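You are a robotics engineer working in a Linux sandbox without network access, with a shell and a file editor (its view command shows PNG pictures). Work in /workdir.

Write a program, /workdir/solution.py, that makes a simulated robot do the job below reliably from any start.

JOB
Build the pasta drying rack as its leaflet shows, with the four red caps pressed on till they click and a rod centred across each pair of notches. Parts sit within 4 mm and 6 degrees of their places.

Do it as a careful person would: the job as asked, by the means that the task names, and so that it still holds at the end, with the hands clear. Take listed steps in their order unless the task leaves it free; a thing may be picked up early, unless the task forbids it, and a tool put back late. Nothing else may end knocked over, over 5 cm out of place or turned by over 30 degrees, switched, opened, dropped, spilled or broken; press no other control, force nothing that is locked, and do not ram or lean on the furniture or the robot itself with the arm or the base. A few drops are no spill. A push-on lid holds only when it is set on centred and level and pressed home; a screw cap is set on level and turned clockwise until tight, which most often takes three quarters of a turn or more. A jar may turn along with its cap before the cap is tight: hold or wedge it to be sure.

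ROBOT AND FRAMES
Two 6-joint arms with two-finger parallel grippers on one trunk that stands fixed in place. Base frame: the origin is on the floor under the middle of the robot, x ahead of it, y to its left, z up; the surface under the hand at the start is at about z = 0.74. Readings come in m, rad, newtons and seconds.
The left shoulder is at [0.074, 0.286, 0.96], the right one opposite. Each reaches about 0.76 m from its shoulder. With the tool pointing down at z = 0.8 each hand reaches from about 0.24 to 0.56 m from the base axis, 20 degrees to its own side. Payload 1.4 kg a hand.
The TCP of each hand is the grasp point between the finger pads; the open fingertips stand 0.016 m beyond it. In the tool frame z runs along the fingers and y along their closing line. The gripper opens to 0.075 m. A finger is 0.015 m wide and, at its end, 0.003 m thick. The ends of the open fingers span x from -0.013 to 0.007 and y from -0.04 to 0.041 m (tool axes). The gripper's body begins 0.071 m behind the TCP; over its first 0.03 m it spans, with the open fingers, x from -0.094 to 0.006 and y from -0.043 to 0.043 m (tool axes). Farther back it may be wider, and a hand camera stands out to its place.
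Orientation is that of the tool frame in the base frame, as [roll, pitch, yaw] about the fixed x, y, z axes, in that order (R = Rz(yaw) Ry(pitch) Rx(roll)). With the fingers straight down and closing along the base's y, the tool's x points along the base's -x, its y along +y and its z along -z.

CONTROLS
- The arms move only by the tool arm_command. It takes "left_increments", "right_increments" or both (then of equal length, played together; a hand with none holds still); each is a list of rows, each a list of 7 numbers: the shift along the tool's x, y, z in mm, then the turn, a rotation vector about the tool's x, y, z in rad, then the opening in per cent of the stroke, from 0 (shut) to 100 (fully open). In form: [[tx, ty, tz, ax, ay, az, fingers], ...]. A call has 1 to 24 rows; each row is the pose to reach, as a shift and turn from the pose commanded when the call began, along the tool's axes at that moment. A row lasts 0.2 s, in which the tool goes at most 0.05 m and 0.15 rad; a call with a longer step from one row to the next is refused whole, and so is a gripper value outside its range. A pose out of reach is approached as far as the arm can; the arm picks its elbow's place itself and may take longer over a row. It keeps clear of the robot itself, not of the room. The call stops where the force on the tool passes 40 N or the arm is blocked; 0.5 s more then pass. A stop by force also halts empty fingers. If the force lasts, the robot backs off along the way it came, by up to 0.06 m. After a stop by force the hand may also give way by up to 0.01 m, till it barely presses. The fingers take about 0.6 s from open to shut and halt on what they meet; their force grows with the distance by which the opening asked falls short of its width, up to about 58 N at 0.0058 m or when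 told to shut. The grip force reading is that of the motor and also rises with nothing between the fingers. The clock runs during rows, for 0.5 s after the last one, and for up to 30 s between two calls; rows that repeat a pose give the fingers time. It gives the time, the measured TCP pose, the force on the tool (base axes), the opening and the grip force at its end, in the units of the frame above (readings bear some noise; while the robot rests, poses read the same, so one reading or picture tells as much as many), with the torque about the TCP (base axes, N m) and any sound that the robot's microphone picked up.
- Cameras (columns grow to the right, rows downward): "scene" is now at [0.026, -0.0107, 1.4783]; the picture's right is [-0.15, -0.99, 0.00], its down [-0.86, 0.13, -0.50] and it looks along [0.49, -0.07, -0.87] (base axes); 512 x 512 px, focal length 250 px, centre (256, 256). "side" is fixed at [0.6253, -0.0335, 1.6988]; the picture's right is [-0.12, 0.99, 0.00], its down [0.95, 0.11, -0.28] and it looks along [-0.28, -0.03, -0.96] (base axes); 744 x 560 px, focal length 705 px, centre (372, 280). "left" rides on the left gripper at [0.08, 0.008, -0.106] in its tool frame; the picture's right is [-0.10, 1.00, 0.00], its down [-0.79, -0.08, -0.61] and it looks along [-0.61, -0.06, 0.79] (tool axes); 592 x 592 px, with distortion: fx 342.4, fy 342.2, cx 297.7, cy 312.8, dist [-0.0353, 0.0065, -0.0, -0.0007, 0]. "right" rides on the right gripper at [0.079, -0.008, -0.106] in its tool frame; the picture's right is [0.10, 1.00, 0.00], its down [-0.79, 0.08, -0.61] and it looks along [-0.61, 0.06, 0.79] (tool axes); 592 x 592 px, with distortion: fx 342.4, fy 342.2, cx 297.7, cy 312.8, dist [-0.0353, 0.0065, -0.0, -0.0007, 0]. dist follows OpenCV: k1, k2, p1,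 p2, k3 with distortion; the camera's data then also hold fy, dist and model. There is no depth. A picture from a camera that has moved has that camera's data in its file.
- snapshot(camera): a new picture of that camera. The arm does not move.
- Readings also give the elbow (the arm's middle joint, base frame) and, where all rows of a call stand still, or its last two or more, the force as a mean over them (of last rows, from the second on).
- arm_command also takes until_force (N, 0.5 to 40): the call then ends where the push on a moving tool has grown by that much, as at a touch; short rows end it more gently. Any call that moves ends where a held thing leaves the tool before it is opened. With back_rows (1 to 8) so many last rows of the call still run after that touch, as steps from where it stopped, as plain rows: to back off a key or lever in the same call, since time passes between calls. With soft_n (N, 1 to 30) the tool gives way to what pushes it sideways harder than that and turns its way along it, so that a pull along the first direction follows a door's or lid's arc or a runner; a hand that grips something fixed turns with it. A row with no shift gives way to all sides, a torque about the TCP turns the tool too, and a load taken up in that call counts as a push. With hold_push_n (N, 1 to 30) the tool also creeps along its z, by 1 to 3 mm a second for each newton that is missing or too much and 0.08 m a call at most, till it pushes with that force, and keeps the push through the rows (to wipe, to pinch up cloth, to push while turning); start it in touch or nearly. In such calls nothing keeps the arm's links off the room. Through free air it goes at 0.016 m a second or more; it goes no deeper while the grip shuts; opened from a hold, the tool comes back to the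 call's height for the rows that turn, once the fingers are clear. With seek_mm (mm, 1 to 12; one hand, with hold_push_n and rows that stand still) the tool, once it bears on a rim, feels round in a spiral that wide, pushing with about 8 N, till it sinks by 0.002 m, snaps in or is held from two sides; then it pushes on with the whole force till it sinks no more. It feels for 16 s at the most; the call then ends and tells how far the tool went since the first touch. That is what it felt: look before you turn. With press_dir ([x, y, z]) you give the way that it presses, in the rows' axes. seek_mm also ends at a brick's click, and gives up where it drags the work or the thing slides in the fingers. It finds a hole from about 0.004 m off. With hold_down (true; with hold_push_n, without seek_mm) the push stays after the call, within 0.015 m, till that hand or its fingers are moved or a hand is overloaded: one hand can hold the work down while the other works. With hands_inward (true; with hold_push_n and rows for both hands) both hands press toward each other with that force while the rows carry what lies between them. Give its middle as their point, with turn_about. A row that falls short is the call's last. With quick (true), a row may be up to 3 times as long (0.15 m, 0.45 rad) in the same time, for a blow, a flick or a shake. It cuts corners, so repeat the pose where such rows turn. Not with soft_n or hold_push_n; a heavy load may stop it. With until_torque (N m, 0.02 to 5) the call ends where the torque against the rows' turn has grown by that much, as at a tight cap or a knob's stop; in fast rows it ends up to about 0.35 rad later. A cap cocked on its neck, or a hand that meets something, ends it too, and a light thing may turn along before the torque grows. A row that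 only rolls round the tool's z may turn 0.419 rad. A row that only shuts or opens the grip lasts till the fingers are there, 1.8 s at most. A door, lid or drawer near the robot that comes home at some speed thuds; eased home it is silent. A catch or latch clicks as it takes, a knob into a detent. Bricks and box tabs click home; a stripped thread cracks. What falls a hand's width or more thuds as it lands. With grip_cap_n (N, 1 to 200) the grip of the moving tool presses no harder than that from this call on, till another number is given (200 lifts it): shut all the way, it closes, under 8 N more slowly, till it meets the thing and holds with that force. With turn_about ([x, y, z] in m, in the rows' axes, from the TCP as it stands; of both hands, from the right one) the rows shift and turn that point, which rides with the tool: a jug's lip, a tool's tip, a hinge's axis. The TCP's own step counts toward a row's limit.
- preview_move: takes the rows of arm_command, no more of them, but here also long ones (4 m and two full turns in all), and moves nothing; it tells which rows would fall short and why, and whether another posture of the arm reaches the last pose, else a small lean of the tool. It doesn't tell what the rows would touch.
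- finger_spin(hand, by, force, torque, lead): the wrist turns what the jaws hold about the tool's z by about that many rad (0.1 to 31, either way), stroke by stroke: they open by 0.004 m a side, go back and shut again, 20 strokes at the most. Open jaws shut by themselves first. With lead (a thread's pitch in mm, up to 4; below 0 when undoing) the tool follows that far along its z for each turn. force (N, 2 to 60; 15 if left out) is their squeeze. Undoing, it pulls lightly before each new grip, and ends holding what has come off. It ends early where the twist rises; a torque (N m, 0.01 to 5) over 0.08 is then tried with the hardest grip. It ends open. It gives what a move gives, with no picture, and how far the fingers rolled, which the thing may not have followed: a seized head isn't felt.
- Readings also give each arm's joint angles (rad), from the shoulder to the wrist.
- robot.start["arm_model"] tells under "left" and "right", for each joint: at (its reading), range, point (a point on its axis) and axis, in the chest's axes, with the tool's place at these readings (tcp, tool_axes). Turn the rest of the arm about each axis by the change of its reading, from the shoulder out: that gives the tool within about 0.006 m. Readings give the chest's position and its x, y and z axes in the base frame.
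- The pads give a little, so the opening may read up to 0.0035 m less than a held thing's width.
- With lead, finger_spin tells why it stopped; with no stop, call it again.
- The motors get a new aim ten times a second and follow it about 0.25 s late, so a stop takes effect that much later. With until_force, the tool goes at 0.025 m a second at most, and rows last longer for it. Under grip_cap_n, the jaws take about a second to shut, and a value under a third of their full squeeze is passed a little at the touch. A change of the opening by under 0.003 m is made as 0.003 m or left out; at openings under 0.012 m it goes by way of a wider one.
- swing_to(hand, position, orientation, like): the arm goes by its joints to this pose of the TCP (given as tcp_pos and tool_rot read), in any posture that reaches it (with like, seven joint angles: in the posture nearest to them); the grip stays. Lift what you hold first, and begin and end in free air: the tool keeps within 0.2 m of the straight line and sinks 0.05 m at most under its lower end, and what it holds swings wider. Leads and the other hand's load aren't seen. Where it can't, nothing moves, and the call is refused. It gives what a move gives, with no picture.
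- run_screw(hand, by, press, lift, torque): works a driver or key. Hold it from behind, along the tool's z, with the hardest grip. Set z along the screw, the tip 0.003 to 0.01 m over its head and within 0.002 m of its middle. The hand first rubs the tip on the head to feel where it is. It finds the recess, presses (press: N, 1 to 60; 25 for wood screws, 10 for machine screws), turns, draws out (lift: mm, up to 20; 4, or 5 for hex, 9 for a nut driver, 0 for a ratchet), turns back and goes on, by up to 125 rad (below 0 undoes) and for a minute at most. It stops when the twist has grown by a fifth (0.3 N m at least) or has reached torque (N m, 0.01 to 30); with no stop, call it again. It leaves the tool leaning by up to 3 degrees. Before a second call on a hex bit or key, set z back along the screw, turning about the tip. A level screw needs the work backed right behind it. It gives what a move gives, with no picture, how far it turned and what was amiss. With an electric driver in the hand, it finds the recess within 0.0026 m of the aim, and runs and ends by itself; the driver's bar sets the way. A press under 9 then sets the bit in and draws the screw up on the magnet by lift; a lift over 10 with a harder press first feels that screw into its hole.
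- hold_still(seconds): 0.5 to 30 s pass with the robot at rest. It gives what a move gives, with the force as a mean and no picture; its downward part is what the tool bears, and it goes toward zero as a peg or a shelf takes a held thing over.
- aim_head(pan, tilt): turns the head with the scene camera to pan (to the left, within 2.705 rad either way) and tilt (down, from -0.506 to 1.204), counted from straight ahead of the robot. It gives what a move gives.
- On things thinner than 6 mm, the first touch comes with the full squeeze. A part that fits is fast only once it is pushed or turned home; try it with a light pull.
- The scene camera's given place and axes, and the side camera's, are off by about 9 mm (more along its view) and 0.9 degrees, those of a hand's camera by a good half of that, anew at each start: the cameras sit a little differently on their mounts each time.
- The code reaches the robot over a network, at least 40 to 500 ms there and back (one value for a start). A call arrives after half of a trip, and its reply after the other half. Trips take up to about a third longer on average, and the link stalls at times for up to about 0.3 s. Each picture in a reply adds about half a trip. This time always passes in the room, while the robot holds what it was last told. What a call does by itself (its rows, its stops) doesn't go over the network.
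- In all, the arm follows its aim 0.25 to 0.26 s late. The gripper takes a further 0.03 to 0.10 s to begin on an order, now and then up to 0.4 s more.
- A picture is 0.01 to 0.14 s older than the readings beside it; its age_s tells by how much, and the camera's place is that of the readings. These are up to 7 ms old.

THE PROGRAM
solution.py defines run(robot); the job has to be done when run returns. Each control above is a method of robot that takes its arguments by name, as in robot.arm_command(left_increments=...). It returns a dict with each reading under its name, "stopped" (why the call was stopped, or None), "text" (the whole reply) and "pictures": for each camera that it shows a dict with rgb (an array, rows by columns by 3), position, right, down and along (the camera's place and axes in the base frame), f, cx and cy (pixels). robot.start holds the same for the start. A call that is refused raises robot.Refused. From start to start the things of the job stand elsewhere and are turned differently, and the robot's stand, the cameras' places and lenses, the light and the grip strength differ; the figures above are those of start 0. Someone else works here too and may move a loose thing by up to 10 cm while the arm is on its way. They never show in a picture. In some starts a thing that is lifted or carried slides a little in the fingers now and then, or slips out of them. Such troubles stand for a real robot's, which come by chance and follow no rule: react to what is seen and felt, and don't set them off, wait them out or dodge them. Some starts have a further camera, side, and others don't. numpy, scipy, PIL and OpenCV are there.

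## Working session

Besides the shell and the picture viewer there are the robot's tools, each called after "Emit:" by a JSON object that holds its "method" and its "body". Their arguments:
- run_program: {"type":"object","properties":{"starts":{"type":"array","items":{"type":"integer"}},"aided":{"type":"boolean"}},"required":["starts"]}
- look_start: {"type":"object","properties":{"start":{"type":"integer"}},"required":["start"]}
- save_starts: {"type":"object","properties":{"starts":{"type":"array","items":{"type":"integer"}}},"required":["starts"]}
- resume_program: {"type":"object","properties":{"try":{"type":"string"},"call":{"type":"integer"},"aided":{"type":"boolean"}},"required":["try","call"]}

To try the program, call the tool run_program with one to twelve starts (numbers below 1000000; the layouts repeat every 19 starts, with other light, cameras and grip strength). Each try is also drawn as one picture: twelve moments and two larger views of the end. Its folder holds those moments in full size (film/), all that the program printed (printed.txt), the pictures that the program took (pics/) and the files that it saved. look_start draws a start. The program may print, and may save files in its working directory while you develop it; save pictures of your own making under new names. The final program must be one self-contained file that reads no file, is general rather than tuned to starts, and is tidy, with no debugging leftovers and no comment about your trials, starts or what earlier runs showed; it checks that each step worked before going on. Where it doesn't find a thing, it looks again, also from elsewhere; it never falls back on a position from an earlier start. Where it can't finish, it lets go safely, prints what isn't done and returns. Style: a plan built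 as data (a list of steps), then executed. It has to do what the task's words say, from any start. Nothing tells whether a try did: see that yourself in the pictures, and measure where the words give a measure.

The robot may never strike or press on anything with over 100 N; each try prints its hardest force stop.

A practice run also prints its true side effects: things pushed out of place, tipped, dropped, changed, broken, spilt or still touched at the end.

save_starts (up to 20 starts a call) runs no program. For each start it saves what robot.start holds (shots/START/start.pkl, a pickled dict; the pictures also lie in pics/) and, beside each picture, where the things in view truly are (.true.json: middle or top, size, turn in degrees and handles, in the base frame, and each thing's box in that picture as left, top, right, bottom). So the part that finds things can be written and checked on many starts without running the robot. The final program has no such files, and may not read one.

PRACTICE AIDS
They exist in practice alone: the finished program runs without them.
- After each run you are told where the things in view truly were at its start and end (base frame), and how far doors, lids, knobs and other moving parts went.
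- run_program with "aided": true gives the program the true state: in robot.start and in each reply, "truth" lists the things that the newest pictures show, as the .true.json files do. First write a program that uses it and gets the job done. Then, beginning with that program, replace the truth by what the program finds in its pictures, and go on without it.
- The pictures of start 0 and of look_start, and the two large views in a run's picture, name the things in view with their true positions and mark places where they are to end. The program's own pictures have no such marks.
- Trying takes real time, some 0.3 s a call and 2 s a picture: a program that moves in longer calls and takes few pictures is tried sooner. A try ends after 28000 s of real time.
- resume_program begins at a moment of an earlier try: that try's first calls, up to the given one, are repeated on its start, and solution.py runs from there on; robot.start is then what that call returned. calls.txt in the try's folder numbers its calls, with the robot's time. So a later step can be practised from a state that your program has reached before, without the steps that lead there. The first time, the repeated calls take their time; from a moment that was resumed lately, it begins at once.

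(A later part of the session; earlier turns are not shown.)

```bash
cd /workdir/src; cat d_view.py e_world.py
```

```text
# ---------------------------------------------------------------- pictures

Outline = namedtuple('Outline', 'points normals channels')
Fit = namedtuple('Fit', 'step information matched share outline')
# Up to this distance from the camera, a part may lie in the hand's shade or glare and show no colour.
NEAR = 0.16


def ramp(value, low, high):
    return np.clip((value - low) / (high - low), 0, 1)


def sample(image, pixels, how=cv2.INTER_LINEAR):
    """The image at a two-dimensional array of pixel positions."""
    return cv2.remap(image, pixels.astype(np.float32), None, how, borderMode=cv2.BORDER_REPLICATE)


def chroma(rgb):
    logs = np.log(cv2.GaussianBlur(rgb.astype(np.float32), (0, 0), 0.9) + 2)
    return logs[..., 0] - logs[..., 1], logs[..., 1] - logs[..., 2], logs.mean(-1)


def colour_cast(rgb):
    """The chroma of the commonest near-grey in a picture of the table."""
    u, v, light = chroma(rgb)
    lit = light > np.percentile(light, 55)
    counts, us, vs = np.histogram2d(u[lit], v[lit], 50, [(-0.25, 0.25)] * 2)
    i, j = np.unravel_index(ndimage.gaussian_filter(counts, 1.5).argmax(), counts.shape)
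    return us[i:i + 2].mean(), vs[j:j + 2].mean()


def camera_pose(picture):
    u, _, v = np.linalg.svd(np.array([picture['right'], picture['down'], picture['along']]).T)
    pose = shift(*picture['position'])
    pose[:3, :3] = u @ v
    return pose


class View:
    """A hand camera's picture, with maps of the parts' colours, and the stance that it was taken from."""

    def __init__(self, picture, cast, stance, mount, opening):
        self.picture, self.stance, self.mount, self.opening = picture, stance, mount, opening
        self.rgb = picture['rgb'].astype(np.float32)
        self.size = np.array(self.rgb.shape[1::-1])
        self.focal = np.array([picture['f'], picture.get('fy', picture['f'])])
        self.centre = np.array([picture['cx'], picture['cy']]) - 0.5
        self.dist = picture.get('dist', np.zeros(5))
        u, v, light = chroma(self.rgb)
        u, v = u - cast[0], v - cast[1]
        tan, red = ramp(v - 1.45 * u, -0.16, -0.09), ramp(u - 1.5 * v, 0.15, 0.35)
        wood = ramp(u + v, 0.15, 0.4) * ramp(u, 0.06, 0.14) * (1 - red)
        dark = ramp(np.percentile(light[::4, ::4], 80) - light, 0.4, 0.7)
        self.maps = np.array([wood * tan, red, wood * (1 - tan), light / 0.7, *np.maximum([wood * tan, red], dark)],
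                             np.float32)

    @property
    def pose(self):
        return self.stance.pose @ self.mount.local

    def linearised(self):
        tool, slope = self.stance.linearised()
        pose = tool @ self.mount.local
        slope[:, self.mount.index] += adjoint(pose)
        return pose, slope

    def distort(self, flat):
        x, y = flat[..., 0], flat[..., 1]
        k1, k2, p1, p2, k3 = self.dist
        r = np.minimum(x * x + y * y, 3.0)
        gain = 1 + r * (k1 + r * (k2 + r * k3))
        return np.stack([x * gain + 2 * p1 * x * y + p2 * (r + 2 * x * x),
                         y * gain + p1 * (r + 2 * y * y) + 2 * p2 * x * y], -1)

    def pixels(self, points):
        """Where points, given in the camera's axes, fall in the picture."""
        return self.distort(points[..., :2] / np.maximum(points[..., 2:], 1e-3)) * self.focal + self.centre

    def rays(self, pixels):
        """The directions of pixels, in the camera's axes."""
        flat = seen = (pixels - self.centre) / self.focal
        for _ in range(5):
            flat = flat + seen - self.distort(flat)
        return unit(np.c_[flat, np.ones(len(flat))])

    def inside(self, pixels, border=4):
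        return ((pixels >= border) & (pixels < self.size - border - 1)).all(-1)

    def pixel_motions(self, relative, points):
        """The pixels of a thing's points, and how they move with a small motion of the thing in its own axes."""
        pixels = self.pixels(carry(relative, points))
        moved = [self.pixels(carry(relative @ twist(step), points)) for step in np.eye(6) * 1e-5]
        return pixels, (np.stack(moved, -1) - pixels[..., None]) / 1e-5

    def fingertips(self):
        """The pixels of the two open fingers' tips, in a picture whose background is light throughout."""
        light, tips = self.maps[BRIGHT], []
        tool = inverse(self.mount.local)
        for tip in FINGER_TIPS:
            x, y = self.pixels(carry(tool, tip)).astype(int)
            patch = np.exp(0.7 * light[y - 45:y + 70, x - 70:x + 70])
            dark = patch < (np.percentile(patch, 3) + np.percentile(patch, 50)) / 2
            labels = ndimage.label(dark)[0]
            rows, columns = np.nonzero(labels == np.bincount(labels[dark]).argmax())
            tips.append([x - 70 + columns[rows < rows.min() + 3].mean(), y - 45 + rows.min() - 1.0])
        return np.array(tips)

    def holes(self):
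        """The middles of the dark ellipses in brown wood, lit or shaded."""
        red, found, ring = cv2.GaussianBlur(self.rgb[..., 0], (0, 0), 0.7), [], circle(1, n=24)[:, :2]
        for size, darkness in ((31, 0.55), (11, 0.55), (31, 0.35)):
            around = cv2.morphologyEx(red, cv2.MORPH_CLOSE, cv2.getStructuringElement(cv2.MORPH_ELLIPSE, (size, size)))
            labels = ndimage.label(red < darkness * around)[0]
            for number, window in enumerate(ndimage.find_objects(labels), 1):
                rows, columns = np.nonzero(ndimage.binary_fill_holes(labels[window] == number))
                spots = np.c_[columns + window[1].start, rows + window[0].start]
                if not 8 < len(spots) < 900 or any(np.linalg.norm(spots.mean(0) - hole) < 4 for hole in found):
                    continue
                spread, axes = np.linalg.eigh(np.cov(spots.T) + np.eye(2) / 12)
                radii, middle = 2 * np.sqrt(spread), spots.mean(0)
                wood = middle + ring * (1.15 * radii + 2) @ axes.T
                if (len(spots) > 0.85 * np.pi * radii.prod() and radii[1] < 3.5 * radii[0] and self.inside(wood).all()
                        and np.mean(sample(self.maps[BROWN], wood[None]) > 0.3) > 0.85):
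                    normals = unit(ring / radii @ axes.T)
                    rim = middle + ring * radii @ axes.T
                    rim += normals * self.edges(rim, normals)[0][:, None]
                    found.append(cv2.fitEllipse(rim.astype(np.float32))[0])
        return np.array(found).reshape(-1, 2)

    def edges(self, pixels, normals):
        """Along each normal, the offset of the nearest clear change of colour, and its steepness."""
        steps, across = np.arange(-4, 4.1, 0.5), normals[:, ::-1] * [1, -1]
        line = pixels[:, None] + normals[:, None] * steps[:, None]
        profile = sum(sample(self.rgb, line + k * across[:, None], cv2.INTER_CUBIC) for k in (-1, 0, 1)) / 3
        steep, steps = np.linalg.norm(profile[:, 2:] - profile[:, :-2], axis=2), steps[2:-2]
        before, here, after = steep[:, :-2], steep[:, 1:-1], steep[:, 2:]
        peaks = here * ((here >= before) & (here > after))
        best = np.arange(len(pixels)), (peaks * np.exp(-steps ** 2 / 8)).argmax(1)
        curve = np.maximum(2 * here[best] - before[best] - after[best], 1e-6)
        return steps[best[1]] + np.clip(0.25 * (after[best] - before[best]) / curve, -0.25, 0.25), peaks[best]

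    def contrast(self, pixels, outline, reach):
        """How much more of the expected colour lies just inside an outline than just outside it."""
        def look(at):
            x, y = np.moveaxis(np.clip(np.rint(at).astype(int), 0, self.size - 1), -1, 0)
            return self.maps[outline.channels, y, x]
        return np.clip(look(pixels - reach * outline.normals) - look(pixels + reach * outline.normals), -1, 1)

    def shade(self, pixels, outline, reach):
        """How much darker it is inside an outline of brown wood, which may be black in the shade, than outside."""
        return -self.contrast(pixels, outline._replace(channels=BRIGHT), reach) * (outline.channels == BROWN)

    def parts_colours(self, pixels, outline):
        """Whether the colour changes across an outline as it should."""
        return (self.contrast(pixels, outline, 2) > 0.2) | (self.shade(pixels, outline, 2) > 0.6)

    def outline(self, shape, relative, others):
        """Points on the edges of a shape that should show clearly among other pieces, all in the camera's axes."""
        loops = [(circle(r, z) + [x, y, 0], BRIGHT) for x, y, z, r in shape.holes]
        loops += [(solid.corners, shape.colour) for solid in shape.solids]
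        points, normals, channels = [np.zeros((0, 3))], [np.zeros((0, 2))], []
        for corners, channel in loops:
            corners = corners[carry(relative, corners)[:, 2] > 0.02]
            if len(corners) < 3:
                continue
            seen = carry(relative, corners)
            flat = seen[:, :2] / seen[:, 2:]
            ring = cv2.convexHull(flat.astype(np.float32), returnPoints=False).ravel()
            ring = np.r_[ring, ring[0]]
            lengths = np.linalg.norm(np.diff(flat[ring], axis=0), axis=1) * self.focal[0]
            marks = np.r_[0, np.cumsum(np.minimum(np.minimum(lengths / 2, 4 + lengths / 10), 60))]
            at = np.arange(0.5, marks[-1] - 0.01)
            here, ahead = (np.stack([np.interp(at + d, marks, c) for c in corners[ring].T], 1) for d in (0, 0.01))
            along = self.pixels(carry(relative, ahead)) - self.pixels(carry(relative, here))
            points.append(here)
            normals.append(unit(along[:, ::-1] * [1, -1]) * (-1 if channel == BRIGHT else 1))
            channels += [channel] * len(at)
        points, normals, channels = np.vstack(points), np.vstack(normals), np.array(channels, int)
        pixels, distance = self.pixels(carry(relative, points)), np.linalg.norm(carry(relative, points), axis=1)
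        keep = self.inside(pixels)
        points, normals, channels, pixels, distance = (a[keep] for a in (points, normals, channels, pixels, distance))
        if not keep.any():
            return Outline(points, normals, channels)
        scene = Scene([(shape, relative)] + others)
        within, _ = scene.hit(self.rays(pixels - 2 * normals))
        beyond, depth = scene.hit(self.rays(pixels + 3 * normals))
        free = (scene.colours[beyond] != shape.colour) & (depth > distance - 0.012)
        keep = (within == 0) & np.where(channels == BRIGHT, beyond == 0, free)
        near = (channels < BROWN) & (distance < NEAR) & (depth > distance + 0.02) & (scene.colours[beyond] == OTHER)
        channels[near] += NEAR_TAN
        return Outline(points[keep], normals[keep], channels[keep])

    def fit(self, shape, relative, spread, others):
        """Fits a shape to the picture. Its pose may differ from relative by spread @ step, for a step of about unit
        size. Gives None where too little of it is in sight."""
        outline = self.outline(shape, relative, others)
        if len(outline.points) < 12:
            return None
        fit = self.refine(shape, relative, spread, others, rough_step([(self, relative, outline)], spread))
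        if not fit or fit.share < 0.92:
            stay = self.refine(shape, relative, spread, others, np.zeros(6))
            fit = stay if not fit or stay and stay.share > fit.share else fit
        return fit

    def refine(self, shape, relative, spread, others, step):
        """Draws a shape's outline onto the edges next to it. Blur may swell the outline and the holes a little."""
        for _ in range(2):
            outline = self.outline(shape, relative @ twist(spread @ step), others)
            if len(outline.points) < 12:
                return None
            pixels, motions = self.pixel_motions(relative @ twist(spread @ step), outline.points)
            offsets, steepness = self.edges(pixels, outline.normals)
            clear = (steepness > 2.5) & self.parts_colours(pixels + outline.normals * offsets[:, None], outline)
            clear |= (steepness > 8) & (outline.channels >= NEAR_TAN)
            slope = np.einsum('ni,nij->nj', outline.normals, motions) @ spread
            swell = 0.3 * np.c_[outline.channels == BRIGHT, outline.channels != BRIGHT]
            offsets, slope = offsets + slope @ step, np.c_[slope, swell]
            unknown, noise = np.r_[step, 0, 0], 0.2 * np.sqrt(max(1, clear.sum() / 15))
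            for width in (3.0, 2.0, 1.5, 1.2, 1.2):
                weight = clear * np.maximum(1 - ((offsets - slope @ unknown) / width) ** 2, 0) ** 2 / noise ** 2
                normal = slope.T * weight @ slope + np.eye(8)
                unknown = np.linalg.solve(normal, slope.T * weight @ offsets)
            step = unknown[:6]
        matched = clear & (np.abs(offsets - slope @ unknown) < 0.8)
        return Fit(step, np.linalg.inv(np.linalg.inv(normal)[:6, :6]), matched.sum(), matched.mean(), outline)


def rough_step(sights, spread):
    """The step at which a shape's outline best parts its colour from the surroundings, by a narrowing search. Each
    sight is a view with the shape's pose and outline in it."""
    probes, doubts = [], []
    for view, relative, outline in sights:
        outline = Outline(*(field[::len(field) * len(sights) // 160 + 1] for field in outline))
        pixels, motions = view.pixel_motions(relative, outline.points)
        probes.append((view, outline, pixels, motions @ spread))
        doubts += list(np.linalg.norm(np.einsum('ni,nij->nj', outline.normals, motions @ spread), axis=1))
    best, width, doubt, random = np.zeros((1, 6)), 1.6, np.percentile(doubts, 90), np.random.default_rng(0)
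    while width * doubt > 0.7:
        steps = np.vstack([best, best[random.integers(len(best), size=900)] + width * random.normal(size=(900, 6))])
        score, reach = 0.0, np.clip(0.4 * width * doubt, 1.5, 5)
        for view, outline, pixels, motions in probes:
            moved = pixels + np.einsum('nij,hj->hni', motions, steps, optimize=True)
            score += (view.contrast(moved, outline, reach) + 0.6 * view.shade(moved, outline, reach)).sum(1)
        best, width = steps[np.argsort(0.004 * (steps ** 2).sum(1) - score / len(doubts))[:12]], width * 0.55
    return best[0]

# ---------------------------------------------------------------- the parts and where they are

class Trouble(Exception):
    """A step did not work out."""


class Part(Frame):
    """A part of the rack. Its seat is the place in the rack that it has been put in, if any."""

    def __init__(self, belief, kind, local, sigma):
        super().__init__(belief, None, local, sigma)
        self.kind, self.shape, self.seat, self.origin = kind, kind.shape, None, local


# How a kind of part lies about: its pose at x = y = yaw = 0, how far that may be off, and its footprint from above
# (the heights to look at, half its length along x and y, and the width of the free border round it), and how much of
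# its outline must show for it to be believed.
Kind = namedtuple('Kind', 'name count shape rest sigma heights half border agreement')
BASES = Kind('base', 1, BASE, shift(z=TABLE_Z + BASE_HEIGHT), [0.006, 0.006, 2e-4, 0.001, 0.001, 0.04],
< truncated lines 267-274 >
...t(z=TABLE_Z), [0.004, 0.004, 2e-4, 0.002, 0.002, 1e-4],
            [TABLE_Z + 0.009], (0.008, 0.008), 0.016, 0.86)

ANY_WAY = np.repeat([0.003, 0.03], 3)
CELL = 0.002
GRID = np.stack(np.meshgrid(np.arange(0.1, 0.8, CELL), np.arange(-0.56, 0.56, CELL), indexing='ij'), -1)


def footprint(kind, yaw):
    """A filter that answers with 1 to a part of this kind with nothing of its colour round it."""
    reach = int((np.hypot(*kind.half) + kind.border) / CELL) + 1
    spots = np.stack(np.meshgrid(*[np.arange(-reach, reach + 1) * CELL] * 2, indexing='ij'), -1)
    outside = (np.abs(spots @ turn(2, yaw)[:2, :2]) - kind.half).max(-1)
    inner, border = outside < 0, (outside > kind.border / 3) & (outside < kind.border)
    return (inner / inner.sum() - border / border.sum()).astype(np.float32)


class World:
    """The parts found so far, the other things to keep clear of, and the ways to keep track of them."""

    def __init__(self):
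        self.belief, self.parts, self.seated, self.arms = Belief(), [], {}, {}
        self.furniture, self.headroom, self.lost, self.worktop, self.searches = [], [], [], None, 0
        self.fixtures = [(shape, np.eye(4)) for shape in (TABLE, TRUNK, NECK)]
        self.fixtures += [(PEDESTAL, arm_root(hand)) for hand in SIDE]

    def all(self, kind):
        return [part for part in self.parts if part.kind is kind]

    @property
    def base(self):
        return self.seated['base']

    def lose(self, part):
        """Takes a part off the list till it is found again. What stands on the base goes with it."""
        if part is not self.base:
            part.hand_over(None, np.zeros(6))
        gone = self.seated.values() if part is self.base else [part]
        self.parts = [other for other in self.parts if other not in gone]
        self.lost.append(part)

    def pieces(self, without=()):
        return [(part.shape, part.pose) for part in self.parts if part not in without] + self.furniture + self.fixtures

    def surroundings(self, view, without=()):
        """All that may hide something in a view, in the camera's axes."""
        pieces = self.pieces(without)
        for arm in self.arms.values():
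            stance, opening = (view.stance, view.opening) if arm.hand == view.stance.hand else (arm.stance, arm.opening)
            own = arm_pieces(arm.hand, stance.true_joints(stance.q), opening, stance.pose)
            pieces += [piece for piece in own if piece[0] is not CAMERA or stance is not view.stance]
        to_camera = inverse(view.pose)
        return [(shape, to_camera @ pose) for shape, pose in pieces]

    def try_fit(self, view, part):
        """Fits a part in a view. Also gives how the unknowns follow the fit."""
        (camera, camera_slope), (pose, slope) = view.linearised(), part.linearised()
        slope = adjoint(inverse(pose)) @ (slope - camera_slope)
        cross = self.belief.cov @ slope.T
        spread = np.linalg.cholesky(slope @ cross + covariance(np.repeat([1e-4, 1e-3], 3)))
        fit = view.fit(part.shape, inverse(camera) @ pose, spread, self.surroundings(view, [part]))
        return fit, np.linalg.solve(spread, cross.T).T

    def take_in(self, views, parts):
        """Updates the estimate from how some parts show in some views, the clearest first. Gives the fits, by part."""
        sights, fits = list(itertools.product(views, parts)), {}
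        if len(sights) > 1:
            first = {sight: self.try_fit(*sight)[0] for sight in sights}
            sights = sorted(filter(first.get, sights), key=lambda sight: -first[sight].matched * first[sight].share ** 4)
        for view, part in sights:
            fit, gain = self.try_fit(view, part)
            if fit and fit.share > 0.5 and fit.step @ fit.step < 40:
                self.belief.mean += gain @ fit.step
                self.belief.cov -= gain @ (np.eye(6) - np.linalg.inv(fit.information)) @ gain.T
                fits[part] = fit
            elif fit:
                fits[part] = fit._replace(matched=0, share=0.0)
        return fits

    def track(self, view, parts, *doubts):
        """Follows some parts in a view. Each doubt is a function that lets them have shifted; it is taken up where
        that explains the view better. Tells for each part that is in sight whether it is there."""
        before, best = self.belief.save(), None
        for doubt in (None, *doubts):
            self.belief.restore(before)
            if doubt:
                doubt()
            fits = self.take_in([view], parts)
            matched = sum(fit.matched for fit in fits.values())
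            share = matched / max(sum(len(fit.outline.points) for fit in fits.values()), 1)
            note('   track', doubt is not None, round(share, 2), [(p.kind.name, f.matched, round(f.share, 2)) for p, f in fits.items()]) if VERBOSE else 0  #dev
            if not best or share > best[0] + 0.03 and matched > best[1] + 4:
                best = share, matched, fits, self.belief.save()
            if share > 0.88 and (doubt or len(fits) > 1):
                break
        self.belief.restore(best[3])
        return {part: fit.matched > 0 for part, fit in best[2].items()}

    # ------------------------------------------------------------ finding the parts

    def take_fingertips(self, view):
        """Corrects a camera's place on its hand by where the fingertips show."""
        seen = view.fingertips()

        def misfit():
            relative = inverse(view.mount.local)
            pixels, motions = view.pixel_motions(relative, FINGER_TIPS)
            slope = np.zeros((4, len(self.belief.mean)))
            slope[:, view.mount.index] = -motions.reshape(4, 6) @ adjoint(view.mount.local)
            return (pixels - seen).ravel() / 0.6, slope / 0.6
        self.belief.observe(misfit)

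    @staticmethod
    def base_holes(view):
        """The pixels of the base's four holes in the order of CORNERS, and the base's pose, or None."""
        pixels, camera = view.holes(), view.pose
        rays = view.rays(pixels) @ camera[:3, :3].T
        spots = (camera[:3, 3] + rays * ((BASES.rest[2, 3] - camera[2, 3]) / rays[:, 2:]))[:, :2] @ [1, 1j]
        model, options = np.array(CORNERS) @ [1, 1j], []
        for first, second in itertools.permutations(range(len(spots)), 2):
            scale = (spots[first] - spots[second]) / (model[0] - model[1])
            order = np.abs(spots[first] + scale * (model - model[0])[:, None] - spots).argmin(1)
            four = spots[order]
            scale = np.vdot(model, four) / np.vdot(model, model)
            error = np.abs(four.mean() + scale * model - four).max()
            if error < 0.018 and 0.7 < abs(scale) < 1.4 and scale.real > 0:
                mix = np.random.default_rng(0).dirichlet(np.ones(4), 100)
                if sample(view.maps[BROWN], (mix @ pixels[order])[None]).mean() > 0.65:
                    pose = shift(four.mean().real, four.mean().imag) @ turn(2, np.angle(scale)) @ BASES.rest
                    options.append((error, pixels[order], pose))
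        return min(options, key=lambda option: option[0])[1:] if options else None

    def calibrate(self, sightings):
        """Finds the base and the arms' errors together, from views with the pixels of the base's holes. Gives for
        each view how many pixels it is off then."""
        points, trust = np.c_[CORNERS, np.zeros(4)], iter([1e3, 1e3, 20, 5, 2, 1, 1, 1e9])

        def misfit():
            errors, slopes, (pose, slope) = [], [], self.base.linearised()
            for view, seen in sightings:
                camera, camera_slope = view.linearised()
                pixels, motions = view.pixel_motions(inverse(camera) @ pose, points)
                errors.append((pixels - seen).ravel())
                slopes.append(motions.reshape(8, 6) @ adjoint(inverse(pose)) @ (slope - camera_slope))
            errors = np.concatenate(errors)
            noise = 0.25 * np.hypot(1, errors / next(trust))
            return errors / noise, np.vstack(slopes) / noise[:, None]
        self.belief.observe(misfit, 7)
        return 0.25 * np.abs(misfit()[0]).reshape(-1, 8).max(1)

    def add_furniture(self):
        """Notes the block that the posts stand in, the rods' cradle and the leaflet."""
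        feet = np.array([post.pose[:3, 3] for post in self.all(POSTS)])
        row = np.linalg.svd(feet - feet.mean(0))[2][0]
        block = box((-0.108, 0.108), (-0.022, 0.022), (TABLE_Z - POSTS.rest[2, 3], 0), 1.0)
        rods = np.median([rod.pose for rod in self.all(RODS)], 0)
        self.furniture = [(Shape(OTHER, [block]), shift(*feet.mean(0)) @ turn(2, heading(row))),
                          (CRADLE, shift(*rods[:2, 3], TABLE_Z) @ turn(2, heading(rods[:, 2]))),
                          (LEAFLET, shift(*self.base.pose[:2, 3], TABLE_Z))]

    def from_above(self, views, colour, heights):
        """For each cell of the table, how much of a colour the views show there that no known thing accounts for."""
        total, weight = np.zeros((2,) + GRID.shape[:2], np.float32)
        for view in views:
            coarse = np.stack(np.meshgrid(*[np.arange(2, n, 5) for n in view.size]), -1)
            scene = Scene(self.surroundings(view))
            first, depth = scene.hit(view.rays(coarse.reshape(-1, 2)))
            depth = np.where(scene.colours[first] == colour, 0, np.minimum(depth, 9)).astype(np.float32)
            depth = cv2.erode(depth.reshape(coarse.shape[:2]), np.ones((2, 2)))
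            for z in heights:
                seen = carry(inverse(view.pose), np.dstack([GRID, np.full(GRID.shape[:2], z)]))
                pixels, distance = view.pixels(seen), np.linalg.norm(seen, axis=-1)
                free = sample(depth, (pixels - 2) / 5, cv2.INTER_NEAREST) > distance - 0.02
                share = free * view.inside(pixels) / distance ** 2
                total += share * sample(view.maps[colour], pixels)
                weight += share
        return total / (weight + 0.5 * len(heights))

    def candidates(self, views, kind):
        """Poses at which the views show something like an unknown part of this kind, the best first."""
        seen = self.from_above(views, kind.shape.colour, kind.heights)
        yaws = np.radians(np.arange(-88, 91, 2)) if kind.half[0] != kind.half[1] else [0.0]
        best, best_yaw = np.full((2,) + seen.shape, -1.0)
        for yaw in yaws:
            score = cv2.filter2D(seen, -1, footprint(kind, yaw), borderType=cv2.BORDER_CONSTANT)
            best, best_yaw = np.maximum(best, score), np.where(score > best, yaw, best_yaw)
        found = []
        while best.max() > 0.3 and len(found) < kind.count + 4:
            cell = np.unravel_index(best.argmax(), best.shape)
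            found.append(shift(*GRID[cell]) @ turn(2, best_yaw[cell]) @ kind.rest)
            offsets = np.abs((GRID - GRID[cell]) @ turn(2, best_yaw[cell])[:2, :2])
            best[(offsets < np.multiply(kind.half, 1.5) + 0.01).all(-1)] = -1
        return found

    def align(self, views, part, sigma):
        """Shifts a newly found part to where all the views together best show it."""
        sights, spread = [], np.diag(sigma)
        for view in views:
            relative = inverse(view.pose) @ part.pose
            outline = view.outline(part.shape, relative, self.surroundings(view, [part]))
            sights += [(view, relative, outline)] if len(outline.points) else []
        if sights:
            part.anchor = part.pose @ twist(spread @ rough_step(sights, spread))

    def agreement(self, views, part):
        """The share of a part's outline that the views bear out."""
        fits = [fit for fit, _ in (self.try_fit(view, part) for view in views) if fit]
        return sum(fit.matched for fit in fits) / max(sum(len(fit.outline.points) for fit in fits), 40)

    def discover(self, views, kind):
        """Adds the parts of a kind that the views show and that are not known yet. They are fitted together, as they
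        hide each other, and afresh in each round, so that a wrong guess leaves no trace in the estimate."""
        wanted, known, good, wrong = kind.count - len(self.all(kind)), list(self.parts), [], []
        before = self.belief.save()
        for last in [False] * 8 + [True] if wanted else ():
            taken = wrong + 2 * [part.pose[:3, 3] for part in self.all(kind)]
            guesses = [pose for pose in ([] if last else self.candidates(views, kind))
                       if sum(np.linalg.norm(pose[:3, 3] - spot) < 0.01 for spot in taken) < 2]
            poses = ([part.pose for part in good] + guesses)[:wanted]
            self.belief.restore(before)
            new = [Part(self.belief, kind, pose, np.multiply(kind.sigma, 0.5)) for pose in poses]
            self.parts = known + new
            note(' raw', *[mm(part.pose[:2, 3]) for part in new]) if VERBOSE else 0  #dev
            for part in new[len(good):] * 2:
                self.align(views, part, kind.sigma)
            note(' aligned', *[mm(part.pose[:2, 3]) for part in new]) if VERBOSE else 0  #dev
            self.take_in(views, new)
            shares = [self.agreement(views, part) for part in new]
            note(kind.name, *[(mm(part.pose[:2, 3]), round(float(share), 2)) for part, share in zip(new, shares)])  #dev
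            settled, good = len(good) == len(new), [part for part, share in zip(new, shares) if share > kind.agreement]
            wrong += [pose[:3, 3] for pose, part in zip(poses, new) if part not in good]
            self.parts = known + good
            if settled or len(good) == wanted:
                return

    def find_again(self, views, part):
        """Tries a lost part where it last was and wherever the views show something like it. Tells if it is found."""
        kind, known, before, options = part.kind, self.parts, self.belief.save(), []
        guesses = [(part.pose, kind.sigma if kind is BASES else ANY_WAY)]
        guesses += [(pose, kind.sigma) for pose in self.candidates(views, kind)[:3]]
        self.parts = known + (list(self.seated.values()) if kind is BASES else [part])
        for pose, sigma in guesses:
            self.belief.restore(before)
            part.put(None, pose, np.multiply(sigma, 0.5))
            for _ in range(2):
                self.align(views, part, sigma)
            self.take_in(views, [part])
            options.append((self.agreement(views, part), part.anchor, self.belief.save()))
            note('  guess', mm(untwist(pose)), mm(untwist(part.pose)), options[-1][0])  #dev
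        share, anchor, saved = max(options, key=lambda option: option[0])
        found = share > max(kind.agreement, 0.7)
        part.anchor = anchor if found else guesses[0][0]
        self.belief.restore(saved if found else before)
        if found:
            self.lost.remove(part)
        else:
            self.parts = known
            part.put(None, *guesses[0])
        return found
```

```bash
cd /workdir/src; cat f_arm.py g_grasp.py h_search.py
```

```text
# ---------------------------------------------------------------- moving an arm

STIFFNESS = np.array([80.0, 80.0, 80.0, 10.0, 10.0, 10.0])
FRICTION_LAGS = np.array([[-0.004, -0.011, -0.013, -0.012, -0.008, -0.007], [0.004, 0.011, 0.009, 0.012, 0.008, 0.007]])
JOINTS = np.arange(6)
JOINT_LEVERS = np.array([0.45, 0.45, 0.35, 0.3, 0.25, 0.12])
TRAVEL_GAP = 0.022


def joint_distance(a, b):
    return np.linalg.norm((a - b) * JOINT_LEVERS, axis=-1)


class Arm:
    """An arm with its camera. Its aim is the joint vector last commanded, which the soft joints trail."""

    def __init__(self, robot, world, hand):
        self.robot, self.world, self.hand = robot, world, hand
        self.aim = self.read_joints(robot.start)
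        self.stance = Stance(world.belief, hand, self.aim)
        self.to_camera = inverse(links(hand, self.aim)[-1]) @ camera_pose(robot.start['pictures'][hand])
        self.mount = Frame(world.belief, None, self.to_camera, [0.004, 0.004, 0.008, 0.008, 0.008, 0.008])
        self.lags = FRICTION_LAGS.copy()
        self.opening = self.grip = STROKE
        self.load = self.cast = None
        self.clicked = self.resting = False

    @property
    def q(self):
        return self.stance.q

    @property
    def pose(self):
        return self.stance.pose

    def linearised(self):
        return self.stance.linearised()

    def read_joints(self, reply):
        """The joint angles that agree best with both their own readings and the tool's."""
        q = np.delete(reply[f'{self.hand}_joint angles'], 2)
        frames, weights = links(self.hand, q), np.repeat([4.0, 1.3], 3)
        to_tool = inverse(frames[-1])
        miss = untwist(to_tool @ from_reading(reply[f'{self.hand}_tcp_pos'], reply[f'{self.hand}_tool_rot'])) * weights
        slope = adjoint(to_tool) @ joint_motions(self.hand, frames) * weights[:, None]
        return q + np.linalg.solve(slope.T @ slope + np.eye(6), slope.T @ miss)

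    def take_reading(self, reply):
        self.stance.move_to(self.read_joints(reply))
        self.opening, self.resting = reply[f'{self.hand}_opening'], False
        self.clicked |= 'snap' in reply['text'] or 'click' in reply['text']

    def picture(self, keep=False):
        """A new view. One to keep has a stance of its own, so that it stays true when the arm moves on."""
        picture = self.robot.snapshot(camera=self.hand)['pictures'][self.hand]
        self.cast = self.cast or colour_cast(picture['rgb'])
        stance = Stance(self.world.belief, self.hand, self.q, self.stance.errors) if keep else self.stance
        return View(picture, self.cast, stance, self.mount, self.opening)

    def find_camera(self, views):
        """Corrects the camera's place on the hand by the open fingers, which alone stay dark in all the views."""
        picture = dict(views[0].picture, rgb=np.max([view.rgb for view in views], 0))
        self.world.take_fingertips(View(picture, self.cast, self.stance, self.mount, self.opening))

    # ------------------------------------------------------------ commands

    def swing(self, q):
        """Goes to joint angles whatever was commanded before."""
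        pose = links(self.hand, q)[-1]
        self.take_reading(self.robot.swing_to(hand=self.hand, position=pose[:3, 3].tolist(),
                                              orientation=[float(a) for a in to_angles(pose)]))
        self.aim = q

    def command(self, aims):
        """Plays joint aims, a row each, with more rows between those too far apart for one."""
        rows, last = [], self.aim
        for aim in aims:
            aim = np.clip(aim, *(JOINT_RANGE + [0.01, -0.01]).T)
            aim[2] = max(aim[2], 0.4)
            step = untwist(inverse(links(self.hand, last)[-1]) @ links(self.hand, aim)[-1])
            count = int(max(np.linalg.norm(step[:3]) / 0.04, np.linalg.norm(step[3:]) / 0.12)) + 1
            rows += list(np.linspace(last, aim, count + 1)[1:])
            last = aim
        for first in range(0, len(rows), 24):
            batch, start = rows[first:first + 24], inverse(links(self.hand, self.aim)[-1])
            steps = [untwist(start @ links(self.hand, q)[-1]) * np.repeat([1000, 1], 3) for q in batch]
            reply = self.robot.arm_command(**{f'{self.hand}_increments': [
                step.tolist() + [100 * self.grip / STROKE] for step in steps]})
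            self.take_reading(reply)
            self.aim = batch[-1]
            if reply['stopped'] or 'out of reach' in reply['text']:
                note(reply['text'].splitlines()[-2:], reply['text'].splitlines()[0])  #dev
                self.swing(self.q)
                raise Trouble(f'the {self.hand} arm was stopped: {reply["stopped"] or "out of reach"}')

    def set_grip(self, width):
        self.grip = min(width, STROKE)
        self.command([self.aim] * 3)

    def follow(self, path, pace):
        """Moves through joint vectors, pace metres a row, leading each joint by what friction holds it back."""
        aims, last, lead = [], self.q, self.aim - self.q
        for q in path:
            lead = np.where(np.abs(q - last) > 0.003, self.lags[(q > last).astype(int), JOINTS], lead)
            aims += list(np.linspace(last, q, int(joint_distance(q, last) / pace) + 2) + lead)
            last = q
        self.command(aims)

    def steer(self, pose, points, free=True):
        """Takes a short step to a pose, for the sake of some points that ride with the tool. A joint that starts from
        rest within its friction moves less exactly than one that goes on, so as few of them as will do are moved."""
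        q, frames = self.q, links(self.hand, self.q)
        effect = [point_motions(self.hand, q, point) * [[1], [1], [0.4]] for point in carry(frames[-1], points)]
        effect = np.vstack([np.vstack(effect) / np.sqrt(len(effect)), 0.06 * joint_motions(self.hand, frames)[3:],
                            0.02 * np.eye(6)])
        wanted, lag = effect @ (self.readings_for(pose) - q), self.aim - q
        back, ahead = self.lags.mean(0) + 0.8 * (self.lags - self.lags.mean(0))
        options = []
        for moved in itertools.product((0, 1), repeat=6):
            step = np.linalg.lstsq(effect * moved, wanted, rcond=None)[0] * moved
            lead = np.where(step > 0, np.maximum(lag, ahead), np.where(step < 0, np.minimum(lag, back), lag))
            doubt = (0.0003 * np.array(moved) + np.minimum(0.15 * np.abs(lead - lag), 0.0012)) * effect
            options.append((np.sum((effect @ step - wanted) ** 2) + np.sum(doubt ** 2), step, lead))
        _, step, lead = min(options, key=lambda option: option[0])
        self.command(np.linspace(q, q + step, int(np.linalg.norm(wanted) / 0.002) + 2)[1:] + lead)
        note('   steer', mm(step), 'lead', mm(lead), 'got', mm(self.q - q)) if VERBOSE else 0  #dev
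        if free:
            slid = np.nonzero((self.q - q) * np.sign(step) > 0.002)[0]
            way = (step[slid] > 0).astype(int)
            self.lags[way, slid] += 0.5 * np.clip((self.aim - self.q)[slid] - self.lags[way, slid], -0.006, 0.006)

    def readings_for(self, pose):
        q = self.stance.readings_for(pose)
        if joint_room(q) < -0.02:
            raise Trouble(f'the {self.hand} arm does not reach there')
        return q

    def line_to(self, pose):
        """Joint vectors along the straight way to a pose."""
        start = self.pose
        step = untwist(inverse(start) @ pose)
        count = int(np.linalg.norm(step[:3]) / 0.02) + 1
        return [self.readings_for(start @ twist(step * k / count)) for k in range(1, count + 1)]

    def glide(self, pose, pace=0.012):
        self.follow(self.line_to(pose), pace)

    def yield_to(self, force, point):
        """How far the aim must lie beyond the joints for the tool to press down on a point with this force."""
        read = carry(links(self.hand, self.q)[-1] @ inverse(self.pose), point)
        down = links(self.hand, self.q)[-1][:3, :3] @ self.pose[:3, :3].T @ -UP
        return point_motions(self.hand, self.q, read).T @ down * force / STIFFNESS

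    def relax(self):
        """Takes all push off, without moving."""
        self.command(np.linspace(self.aim, self.q, int(joint_distance(self.aim, self.q) / 0.015) + 3)[1:])

    # ------------------------------------------------------------ keeping clear

    def obstacles(self):
        pieces = self.world.pieces([self.load]) + self.world.headroom
        for other in self.world.arms.values():
            if other is not self and other.resting:
                pieces += arm_pieces(other.hand, other.q, other.opening)
        return Scene(pieces)

    def gap(self, scene, q, opening, extra):
        """How clear of a scene and of itself the arm is at these readings, with extra points in the tool's axes."""
        tool, true = self.stance.pose_at(q), self.stance.true_joints(q)
        skins = [carry(tool, extra)] + [carry(pose, shape.skin) for shape, pose in
                                        arm_pieces(self.hand, true, opening, tool)]
        own = Scene([(UPPER_LINK, links(self.hand, true)[1])]).gap(np.vstack(skins[:-2]))
        return scene.gap(np.vstack(skins), own)

    def find_path(self, goal):
        """Joint vectors that lead clear of everything to the goal, from a road map that is checked as it is needed."""
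        scene, load = self.obstacles(), carry(self.load.local, self.load.shape.skin) if self.load else np.zeros((0, 3))
        opening, random = max(self.opening, self.grip), np.random.default_rng(0)
        ends = np.array([self.q, goal])
        end_gaps = np.array([self.gap(scene, q, opening, load) for q in ends])

        def clear(q, margin):
            needed = min(margin, *(end_gaps - 0.002 + 0.12 * joint_distance(q, ends)))
            return self.gap(scene, q, opening, load) > needed

        def passable(a, b, margin):
            between = np.linspace(a, b, int(joint_distance(a, b) / 0.015) + 3)[1:-1]
            return all(clear(q, margin) for q in random.permutation(between))

        def stations():
            for end, rise in itertools.product(ends, np.arange(0.04, 0.25, 0.04)):
                yield self.stance.readings_for(shift(z=rise) @ self.stance.pose_at(end))
            for _ in range(2000):
                share, wander = np.clip(random.uniform(-0.3, 1.3), 0, 1), random.uniform(0.1, 1)
                pose = links(self.hand, ends[0] + share * (ends[1] - ends[0]))[-1]
                pose = shift(*wander * random.normal(0, 0.08, 2), random.uniform(-0.02, 0.2)) @ pose
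                yield joints_for(self.hand, pose @ twist(np.r_[0, 0, 0, wander * random.normal(0, 0.2, 3)]))

        for count, margin in ((0, TRAVEL_GAP), (50, TRAVEL_GAP), (100, TRAVEL_GAP * 0.7), (150, TRAVEL_GAP * 0.45)):
            free = (q for q in stations() if joint_room(q) > 0.04 and clear(q, margin))
            nodes, checked = np.array([*ends, *itertools.islice(free, count)]), set()
            costs = joint_distance(nodes[:, None], nodes) ** 1.3 + 0.03
            for _ in range(6 * count + 1):
                before, route = dijkstra(costs, indices=1, return_predecessors=True)[1], [0]
                while before[route[-1]] >= 0:
                    route.append(before[route[-1]])
                if len(route) == 1:
                    break
                for a, b in zip(route, route[1:]):
                    if (a, b) not in checked and not passable(nodes[a], nodes[b], margin):
                        costs[a, b] = costs[b, a] = 0
                        break
                    checked.add((a, b))
                else:
                    return list(nodes[route[1:]])
        raise Trouble(f'the {self.hand} arm finds no clear way')

    def travel(self, goal):
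        """Goes to joint readings through free air, once the other arm is out of the way."""
        for other in self.world.arms.values():
            if other is not self:
                other.rest()
        self.go(goal)

    def go(self, goal):
        for q in self.find_path(goal):
            self.follow([q], 0.025 if self.load else 0.04)
            if joint_distance(self.aim, self.q) > 0.035:
                self.swing(self.q)
                raise Trouble(f'the {self.hand} arm fell short of its way')

    def draw_up(self):
        """Lets the empty fingers go of whatever they may touch, and lifts them as far as there is room."""
        if self.grip < self.opening + 0.004:
            self.set_grip(self.opening + 0.01)
        scene, way, none = self.obstacles(), [self.q], np.zeros((0, 3))
        needed = min(self.gap(scene, self.q, self.opening, none) - 0.002, 0.003)
        for rise in np.arange(0.02, 0.09, 0.02):
            q = self.stance.readings_for(shift(z=rise) @ self.pose)
            if joint_room(q) < 0 or self.gap(scene, q, self.opening, none) < needed:
                break
            way.append(q)
        self.follow(way, 0.012)

    def rest(self):
        if not self.resting:
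            side = SIDE[self.hand]
            self.go(joints_for(self.hand, hand_pose((0.24, -0.44 * side, 1.04), -0.65 * side, 0.2)))
            self.resting = True


# ---------------------------------------------------------------- choosing a grasp

# How a kind of part is handled: the width between the fingers and the opening to come with; its grips (the tool's
# pose in the part's axes) and the turns about its z that leave it the same; how far above the grasp the hand waits,
# clear of all, and how far it aims from; how deep the part sinks into its seat, how far down it is brought, and the
# points that must meet the seat.
Handling = namedtuple('Handling', 'width opening grips spins wait aim depth floor keys')
TILTS = np.radians(np.arange(-28, 53, 4))
ALL_ROUND = np.radians(np.arange(0, 360, 10))


def fingers_down_to(height, tilt, x=0.0):
    """The tilted tool whose lowest fingertip corner is at a height, with the middle of the pads' ends over x."""
    pose = hand_pose((0, 0, 0), 0, tilt)
    return shift(x - carry(pose, [-0.003, 0, 0.008])[0], 0, height - carry(pose, FINGERS[1].skin)[:, 2].min()) @ pose


HANDLING = {
    'post': Handling(2 * POST_RADIUS, 0.036,
                     [fingers_down_to(POST_BODY - drop, tilt) for tilt in TILTS for drop in (0.028, 0.036)],
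                     ALL_ROUND, 0.075, 0.012, TENON, -0.002, [[0, 0, -TENON], [0, 0, 0.02]]),
    'rail': Handling(NOTCH_PITCH - NOTCH_WIDTH, 0.027, [fingers_down_to(NOTCH_FLOOR + 0.001, tilt) for tilt in TILTS],
                     [0.0], 0.045, 0.014, PIN, -0.002, [[0, -HOLE_Y, 0], [0, HOLE_Y, 0]]),
    'cap': Handling(2 * CAP_RADIUS, 0.04, [fingers_down_to(z, tilt) for tilt in TILTS for z in (0.005, 0.01)],
                    ALL_ROUND, 0.05, 0.012, PIN - RAIL_HEIGHT, 0.002, [[0, 0, 0], [0, 0, 0.01]]),
    'rod': Handling(2 * ROD_RADIUS, 0.022,
                    [turn(1, -np.pi / 2) @ fingers_down_to(-0.009, tilt, x) for tilt in TILTS for x in (-0.02, -0.079)],
                    ALL_ROUND, 0.045, 0.018, RAIL_HEIGHT - NOTCH_FLOOR, 0.002, [[0, 0, -HOLE_X], [0, 0, HOLE_X]]),
}
Choice = namedtuple('Choice', 'score arm part grip spin')
AWKWARD = -2.0


def best_spin(arm, scene, pose, grip, handling, rise):
    """The score and turn with which the hand best holds a part at a pose, sees it, and rises from there."""
    options, best = [], (-np.inf, 0.0)
    for spin in handling.spins:
        tool = pose @ turn(2, spin) @ grip
        if tool[2, 2] > -0.5 or joint_room(joints_for(arm.hand, tool)) < -0.1:
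            continue
        low, high = (arm.stance.readings_for(shift(z=z) @ tool) for z in (0, rise))
        room = min(joint_room(low), joint_room(high))
        if room > 0.03:
            strain = 1.5 * (1 + tool[2, 2]) + 0.8 * tool[2, 1] ** 2 + 0.04 * low[5] ** 2
            options.append((-np.exp(-room / 0.12) - strain, spin, low, high))
    for score, spin, low, high in sorted(options, key=lambda option: -option[0]):
        gap, way = 1.0, list(np.linspace(high, low, int(rise / 0.03) + 2))
        while way and gap > 0 and score - np.exp(-gap / 0.004) > best[0]:
            gap = min(gap, arm.gap(scene, way.pop(), handling.opening, SIGHT_LINE))
        if gap > 0:
            best = max(best, (score - np.exp(-gap / 0.004), spin))
    return best


def holds(world, pieces, kind, pose, rise=None):
    """The scores and the turns of holding a part at a pose among pieces, for each arm and each grip."""
    handling, scene = HANDLING[kind.name], Scene(pieces)
    return np.moveaxis([[best_spin(arm, scene, pose, grip, handling, rise or handling.wait) for grip in handling.grips]
                        for arm in world.arms.values()], 2, 0)


def choose_grasp(world, part, here, there):
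    """The best arm and grip, given the holds where a part is and their scores where it is to go."""
    scores = here[0] + there
    arm, grip = np.unravel_index(scores.argmax(), scores.shape)
    return Choice(scores[arm, grip], list(world.arms.values())[arm], part, HANDLING[part.kind.name].grips[grip],
                  here[1][arm, grip])


def free_spots(world, pieces, kind):
    """At each of some distances before the base, the roomiest pose on the stretch of table where the parts lay."""
    scene, spots = Scene([piece for piece in pieces if piece[0] is not TABLE]), []
    for x in np.arange(-0.101, 0.24 - world.base.pose[0, 3], -0.6 * kind.border):
        options = [(0.009, None)]
        for y in sorted(np.arange(-0.26, 0.1, 0.01), key=lambda y: abs(y + 0.02)):
            pose = world.base.pose @ shift(x, y, -BASE_HEIGHT)
            skin = carry(pose, kind.shape.skin)
            if (skin[:, :2] @ world.worktop[:, :2].T + world.worktop[:, 2]).max() < 0.012:
                options.append((round(scene.gap(skin, 0.02 if kind is RAILS else 0.04), 3), pose))
        spots.append(max(options, key=lambda option: option[0])[1])
    return [spot for spot in spots if spot is not None]


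def choose_layover(world, part, spots, now, later, there):
    """A grasp that brings a part to one of the spots among the pieces now, such that a second grasp can take it on
    from among the later ones. Failing that, the spot is the one farthest from the trunk."""
    here, options = holds(world, now + [(part.shape, part.pose)], part.kind, part.pose), [(-np.inf, None, None)]
    for spot in spots:
        choice = choose_grasp(world, part, here, holds(world, now, part.kind, spot)[0])
        if choice.score > -np.inf:
            second = (there + holds(world, later + [(part.shape, spot)], part.kind, spot)[0]).max()
            options.append((choice.score + max(second, 12 * (spot[0, 3] - 1)), choice, spot))
    return max(options, key=lambda option: option[0])

# ---------------------------------------------------------------- looking for the parts

LOOK_HEIGHT = 1.03
HEADROOM = Shape(OTHER, [box((0.15, 1.0), (-0.6, 0.6), (TABLE_Z, 0.965), 1.0)]), np.eye(4)
# Spots of the table to look at, each from so many sides.
SURVEY = {'right': [((0.29, -0.28), 1), ((0.28, -0.06), 1), ((0.45, -0.08), 4), ((0.6, -0.12), 1), ((0.45, -0.32), 2)],
          'left': [((0.42, 0.18), 2), ((0.45, -0.04), 4), ((0.29, 0.04), 1)]}


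def lookouts(arm, spot, count, seed=0):
    """Joint vectors, as unlike each other as can be, from which the camera sees a spot well clear of the fingers."""
    options = []
    for swerve, tilt, slope in itertools.product(np.linspace(-0.45, 0.45, 7), np.linspace(0, 0.5, 6), (0.33, 0.12)):
        pose = hand_pose((0, 0, LOOK_HEIGHT), heading(spot - arm_root(arm.hand)[:2, 3]) + swerve, tilt)
        eye, ray = (pose @ arm.to_camera)[:3, 3], pose[:3, :3] @ [-slope, 0, 1]
        pose = shift(*(spot - (eye + ray * (TABLE_Z - eye[2]) / ray[2])[:2])) @ pose
        q = joints_for(arm.hand, pose)
        room = min(joint_room(q), 0.1) + min(pose[0, 3] - 0.22, 0) + 0.2 * slope - 0.001 * (abs(swerve) + tilt)
        if joint_room(q) > 0.02:
            options.append((room, q))
    options.sort(key=lambda option: -option[0])
    options = np.array([q for room, q in options if room > options[0][0] - 0.03]).reshape(-1, 6)
    chosen = list(options[np.random.default_rng(seed).integers(len(options), size=1) if seed else slice(1)])
    while 0 < len(chosen) < count:
        chosen.append(options[np.linalg.norm(options[:, None] - chosen, axis=2).min(1).argmax()])
    return chosen


def look_at(arm, spots):
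    """Views of some spots of the table, each from as many sides as it says. The arm stays above everything."""
    world, views = arm.world, []
    goals = [q for spot, count in spots for q in lookouts(arm, np.array(spot), count, world.searches)]
    try:
        while goals:
            world.headroom = [HEADROOM] if views or not world.furniture else []
            arm.grip = STROKE if world.headroom else arm.grip
            arm.travel(goals.pop(joint_distance(np.array(goals), arm.q).argmin()))
            views.append(arm.picture(keep=True))
    finally:
        world.headroom = []
    return views


def find_base(world, views):
    """Finds the base and, by it, the errors of the arms' readings."""
    sightings = [(view, world.base_holes(view)) for view in views]
    sightings = [(view, *found) for view, found in sightings if found]
    note('sightings', [view.stance.hand[0] for view, _, _ in sightings])  #dev
    before = world.belief.save()
    while all(sum(view.stance.hand == hand for view, _, _ in sightings) >= 2 for hand in SIDE):
        world.seated['base'] = Part(world.belief, BASES, sightings[0][2], [0.05, 0.05, 2e-4, 0.001, 0.001, 0.2])
        errors = world.calibrate([(view, pixels) for view, pixels, _ in sightings])
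        note('errors', errors.round(1))  #dev
        if errors.max() < 0.8:
            world.parts = [world.base]
            return
        world.belief.restore(before)
        del sightings[errors.argmax()]
    raise Trouble('the base is not seen well enough')


def survey(world):
    """Looks the table over from above and finds all the parts, those that may hide others first."""
    views = []
    for hand, spots in SURVEY.items():
        own = look_at(world.arms[hand], spots)
        world.arms[hand].find_camera(own)
        views += own
    world.searches += 1
    if not world.parts:
        find_base(world, views)
    for kind in (RAILS, RODS, POSTS, CAPS):
        world.discover(views, kind)
        if len(world.all(kind)) < kind.count:
            raise Trouble(f'not every {kind.name} is seen')
        if kind is POSTS and not world.furniture:
            world.add_furniture()
    world.worktop = ConvexHull(np.vstack([carry(part.pose, part.shape.skin)[:, :2] for part in world.parts])).equations
    truth_check(world)  #dev


def search(world, part):
    """Finds a lost part again: round where it last was, else anywhere on the table."""
    spot, views = part.pose[:2, 3], []
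    arms = sorted((arm for arm in world.arms.values() if not arm.load),
                  key=lambda arm: np.linalg.norm(arm_root(arm.hand)[:2, 3] - spot))
    for arm, spots in [(arm, [(spot, 4)]) for arm in arms] + [(arm, SURVEY[arm.hand]) for arm in arms]:
        world.searches += 1
        new = look_at(arm, spots)
        views += new
        if new and world.find_again(views, part):
            truth_check(world, [part])  #dev
            return
    raise Trouble(f'a {part.kind.name} is not found again')
```

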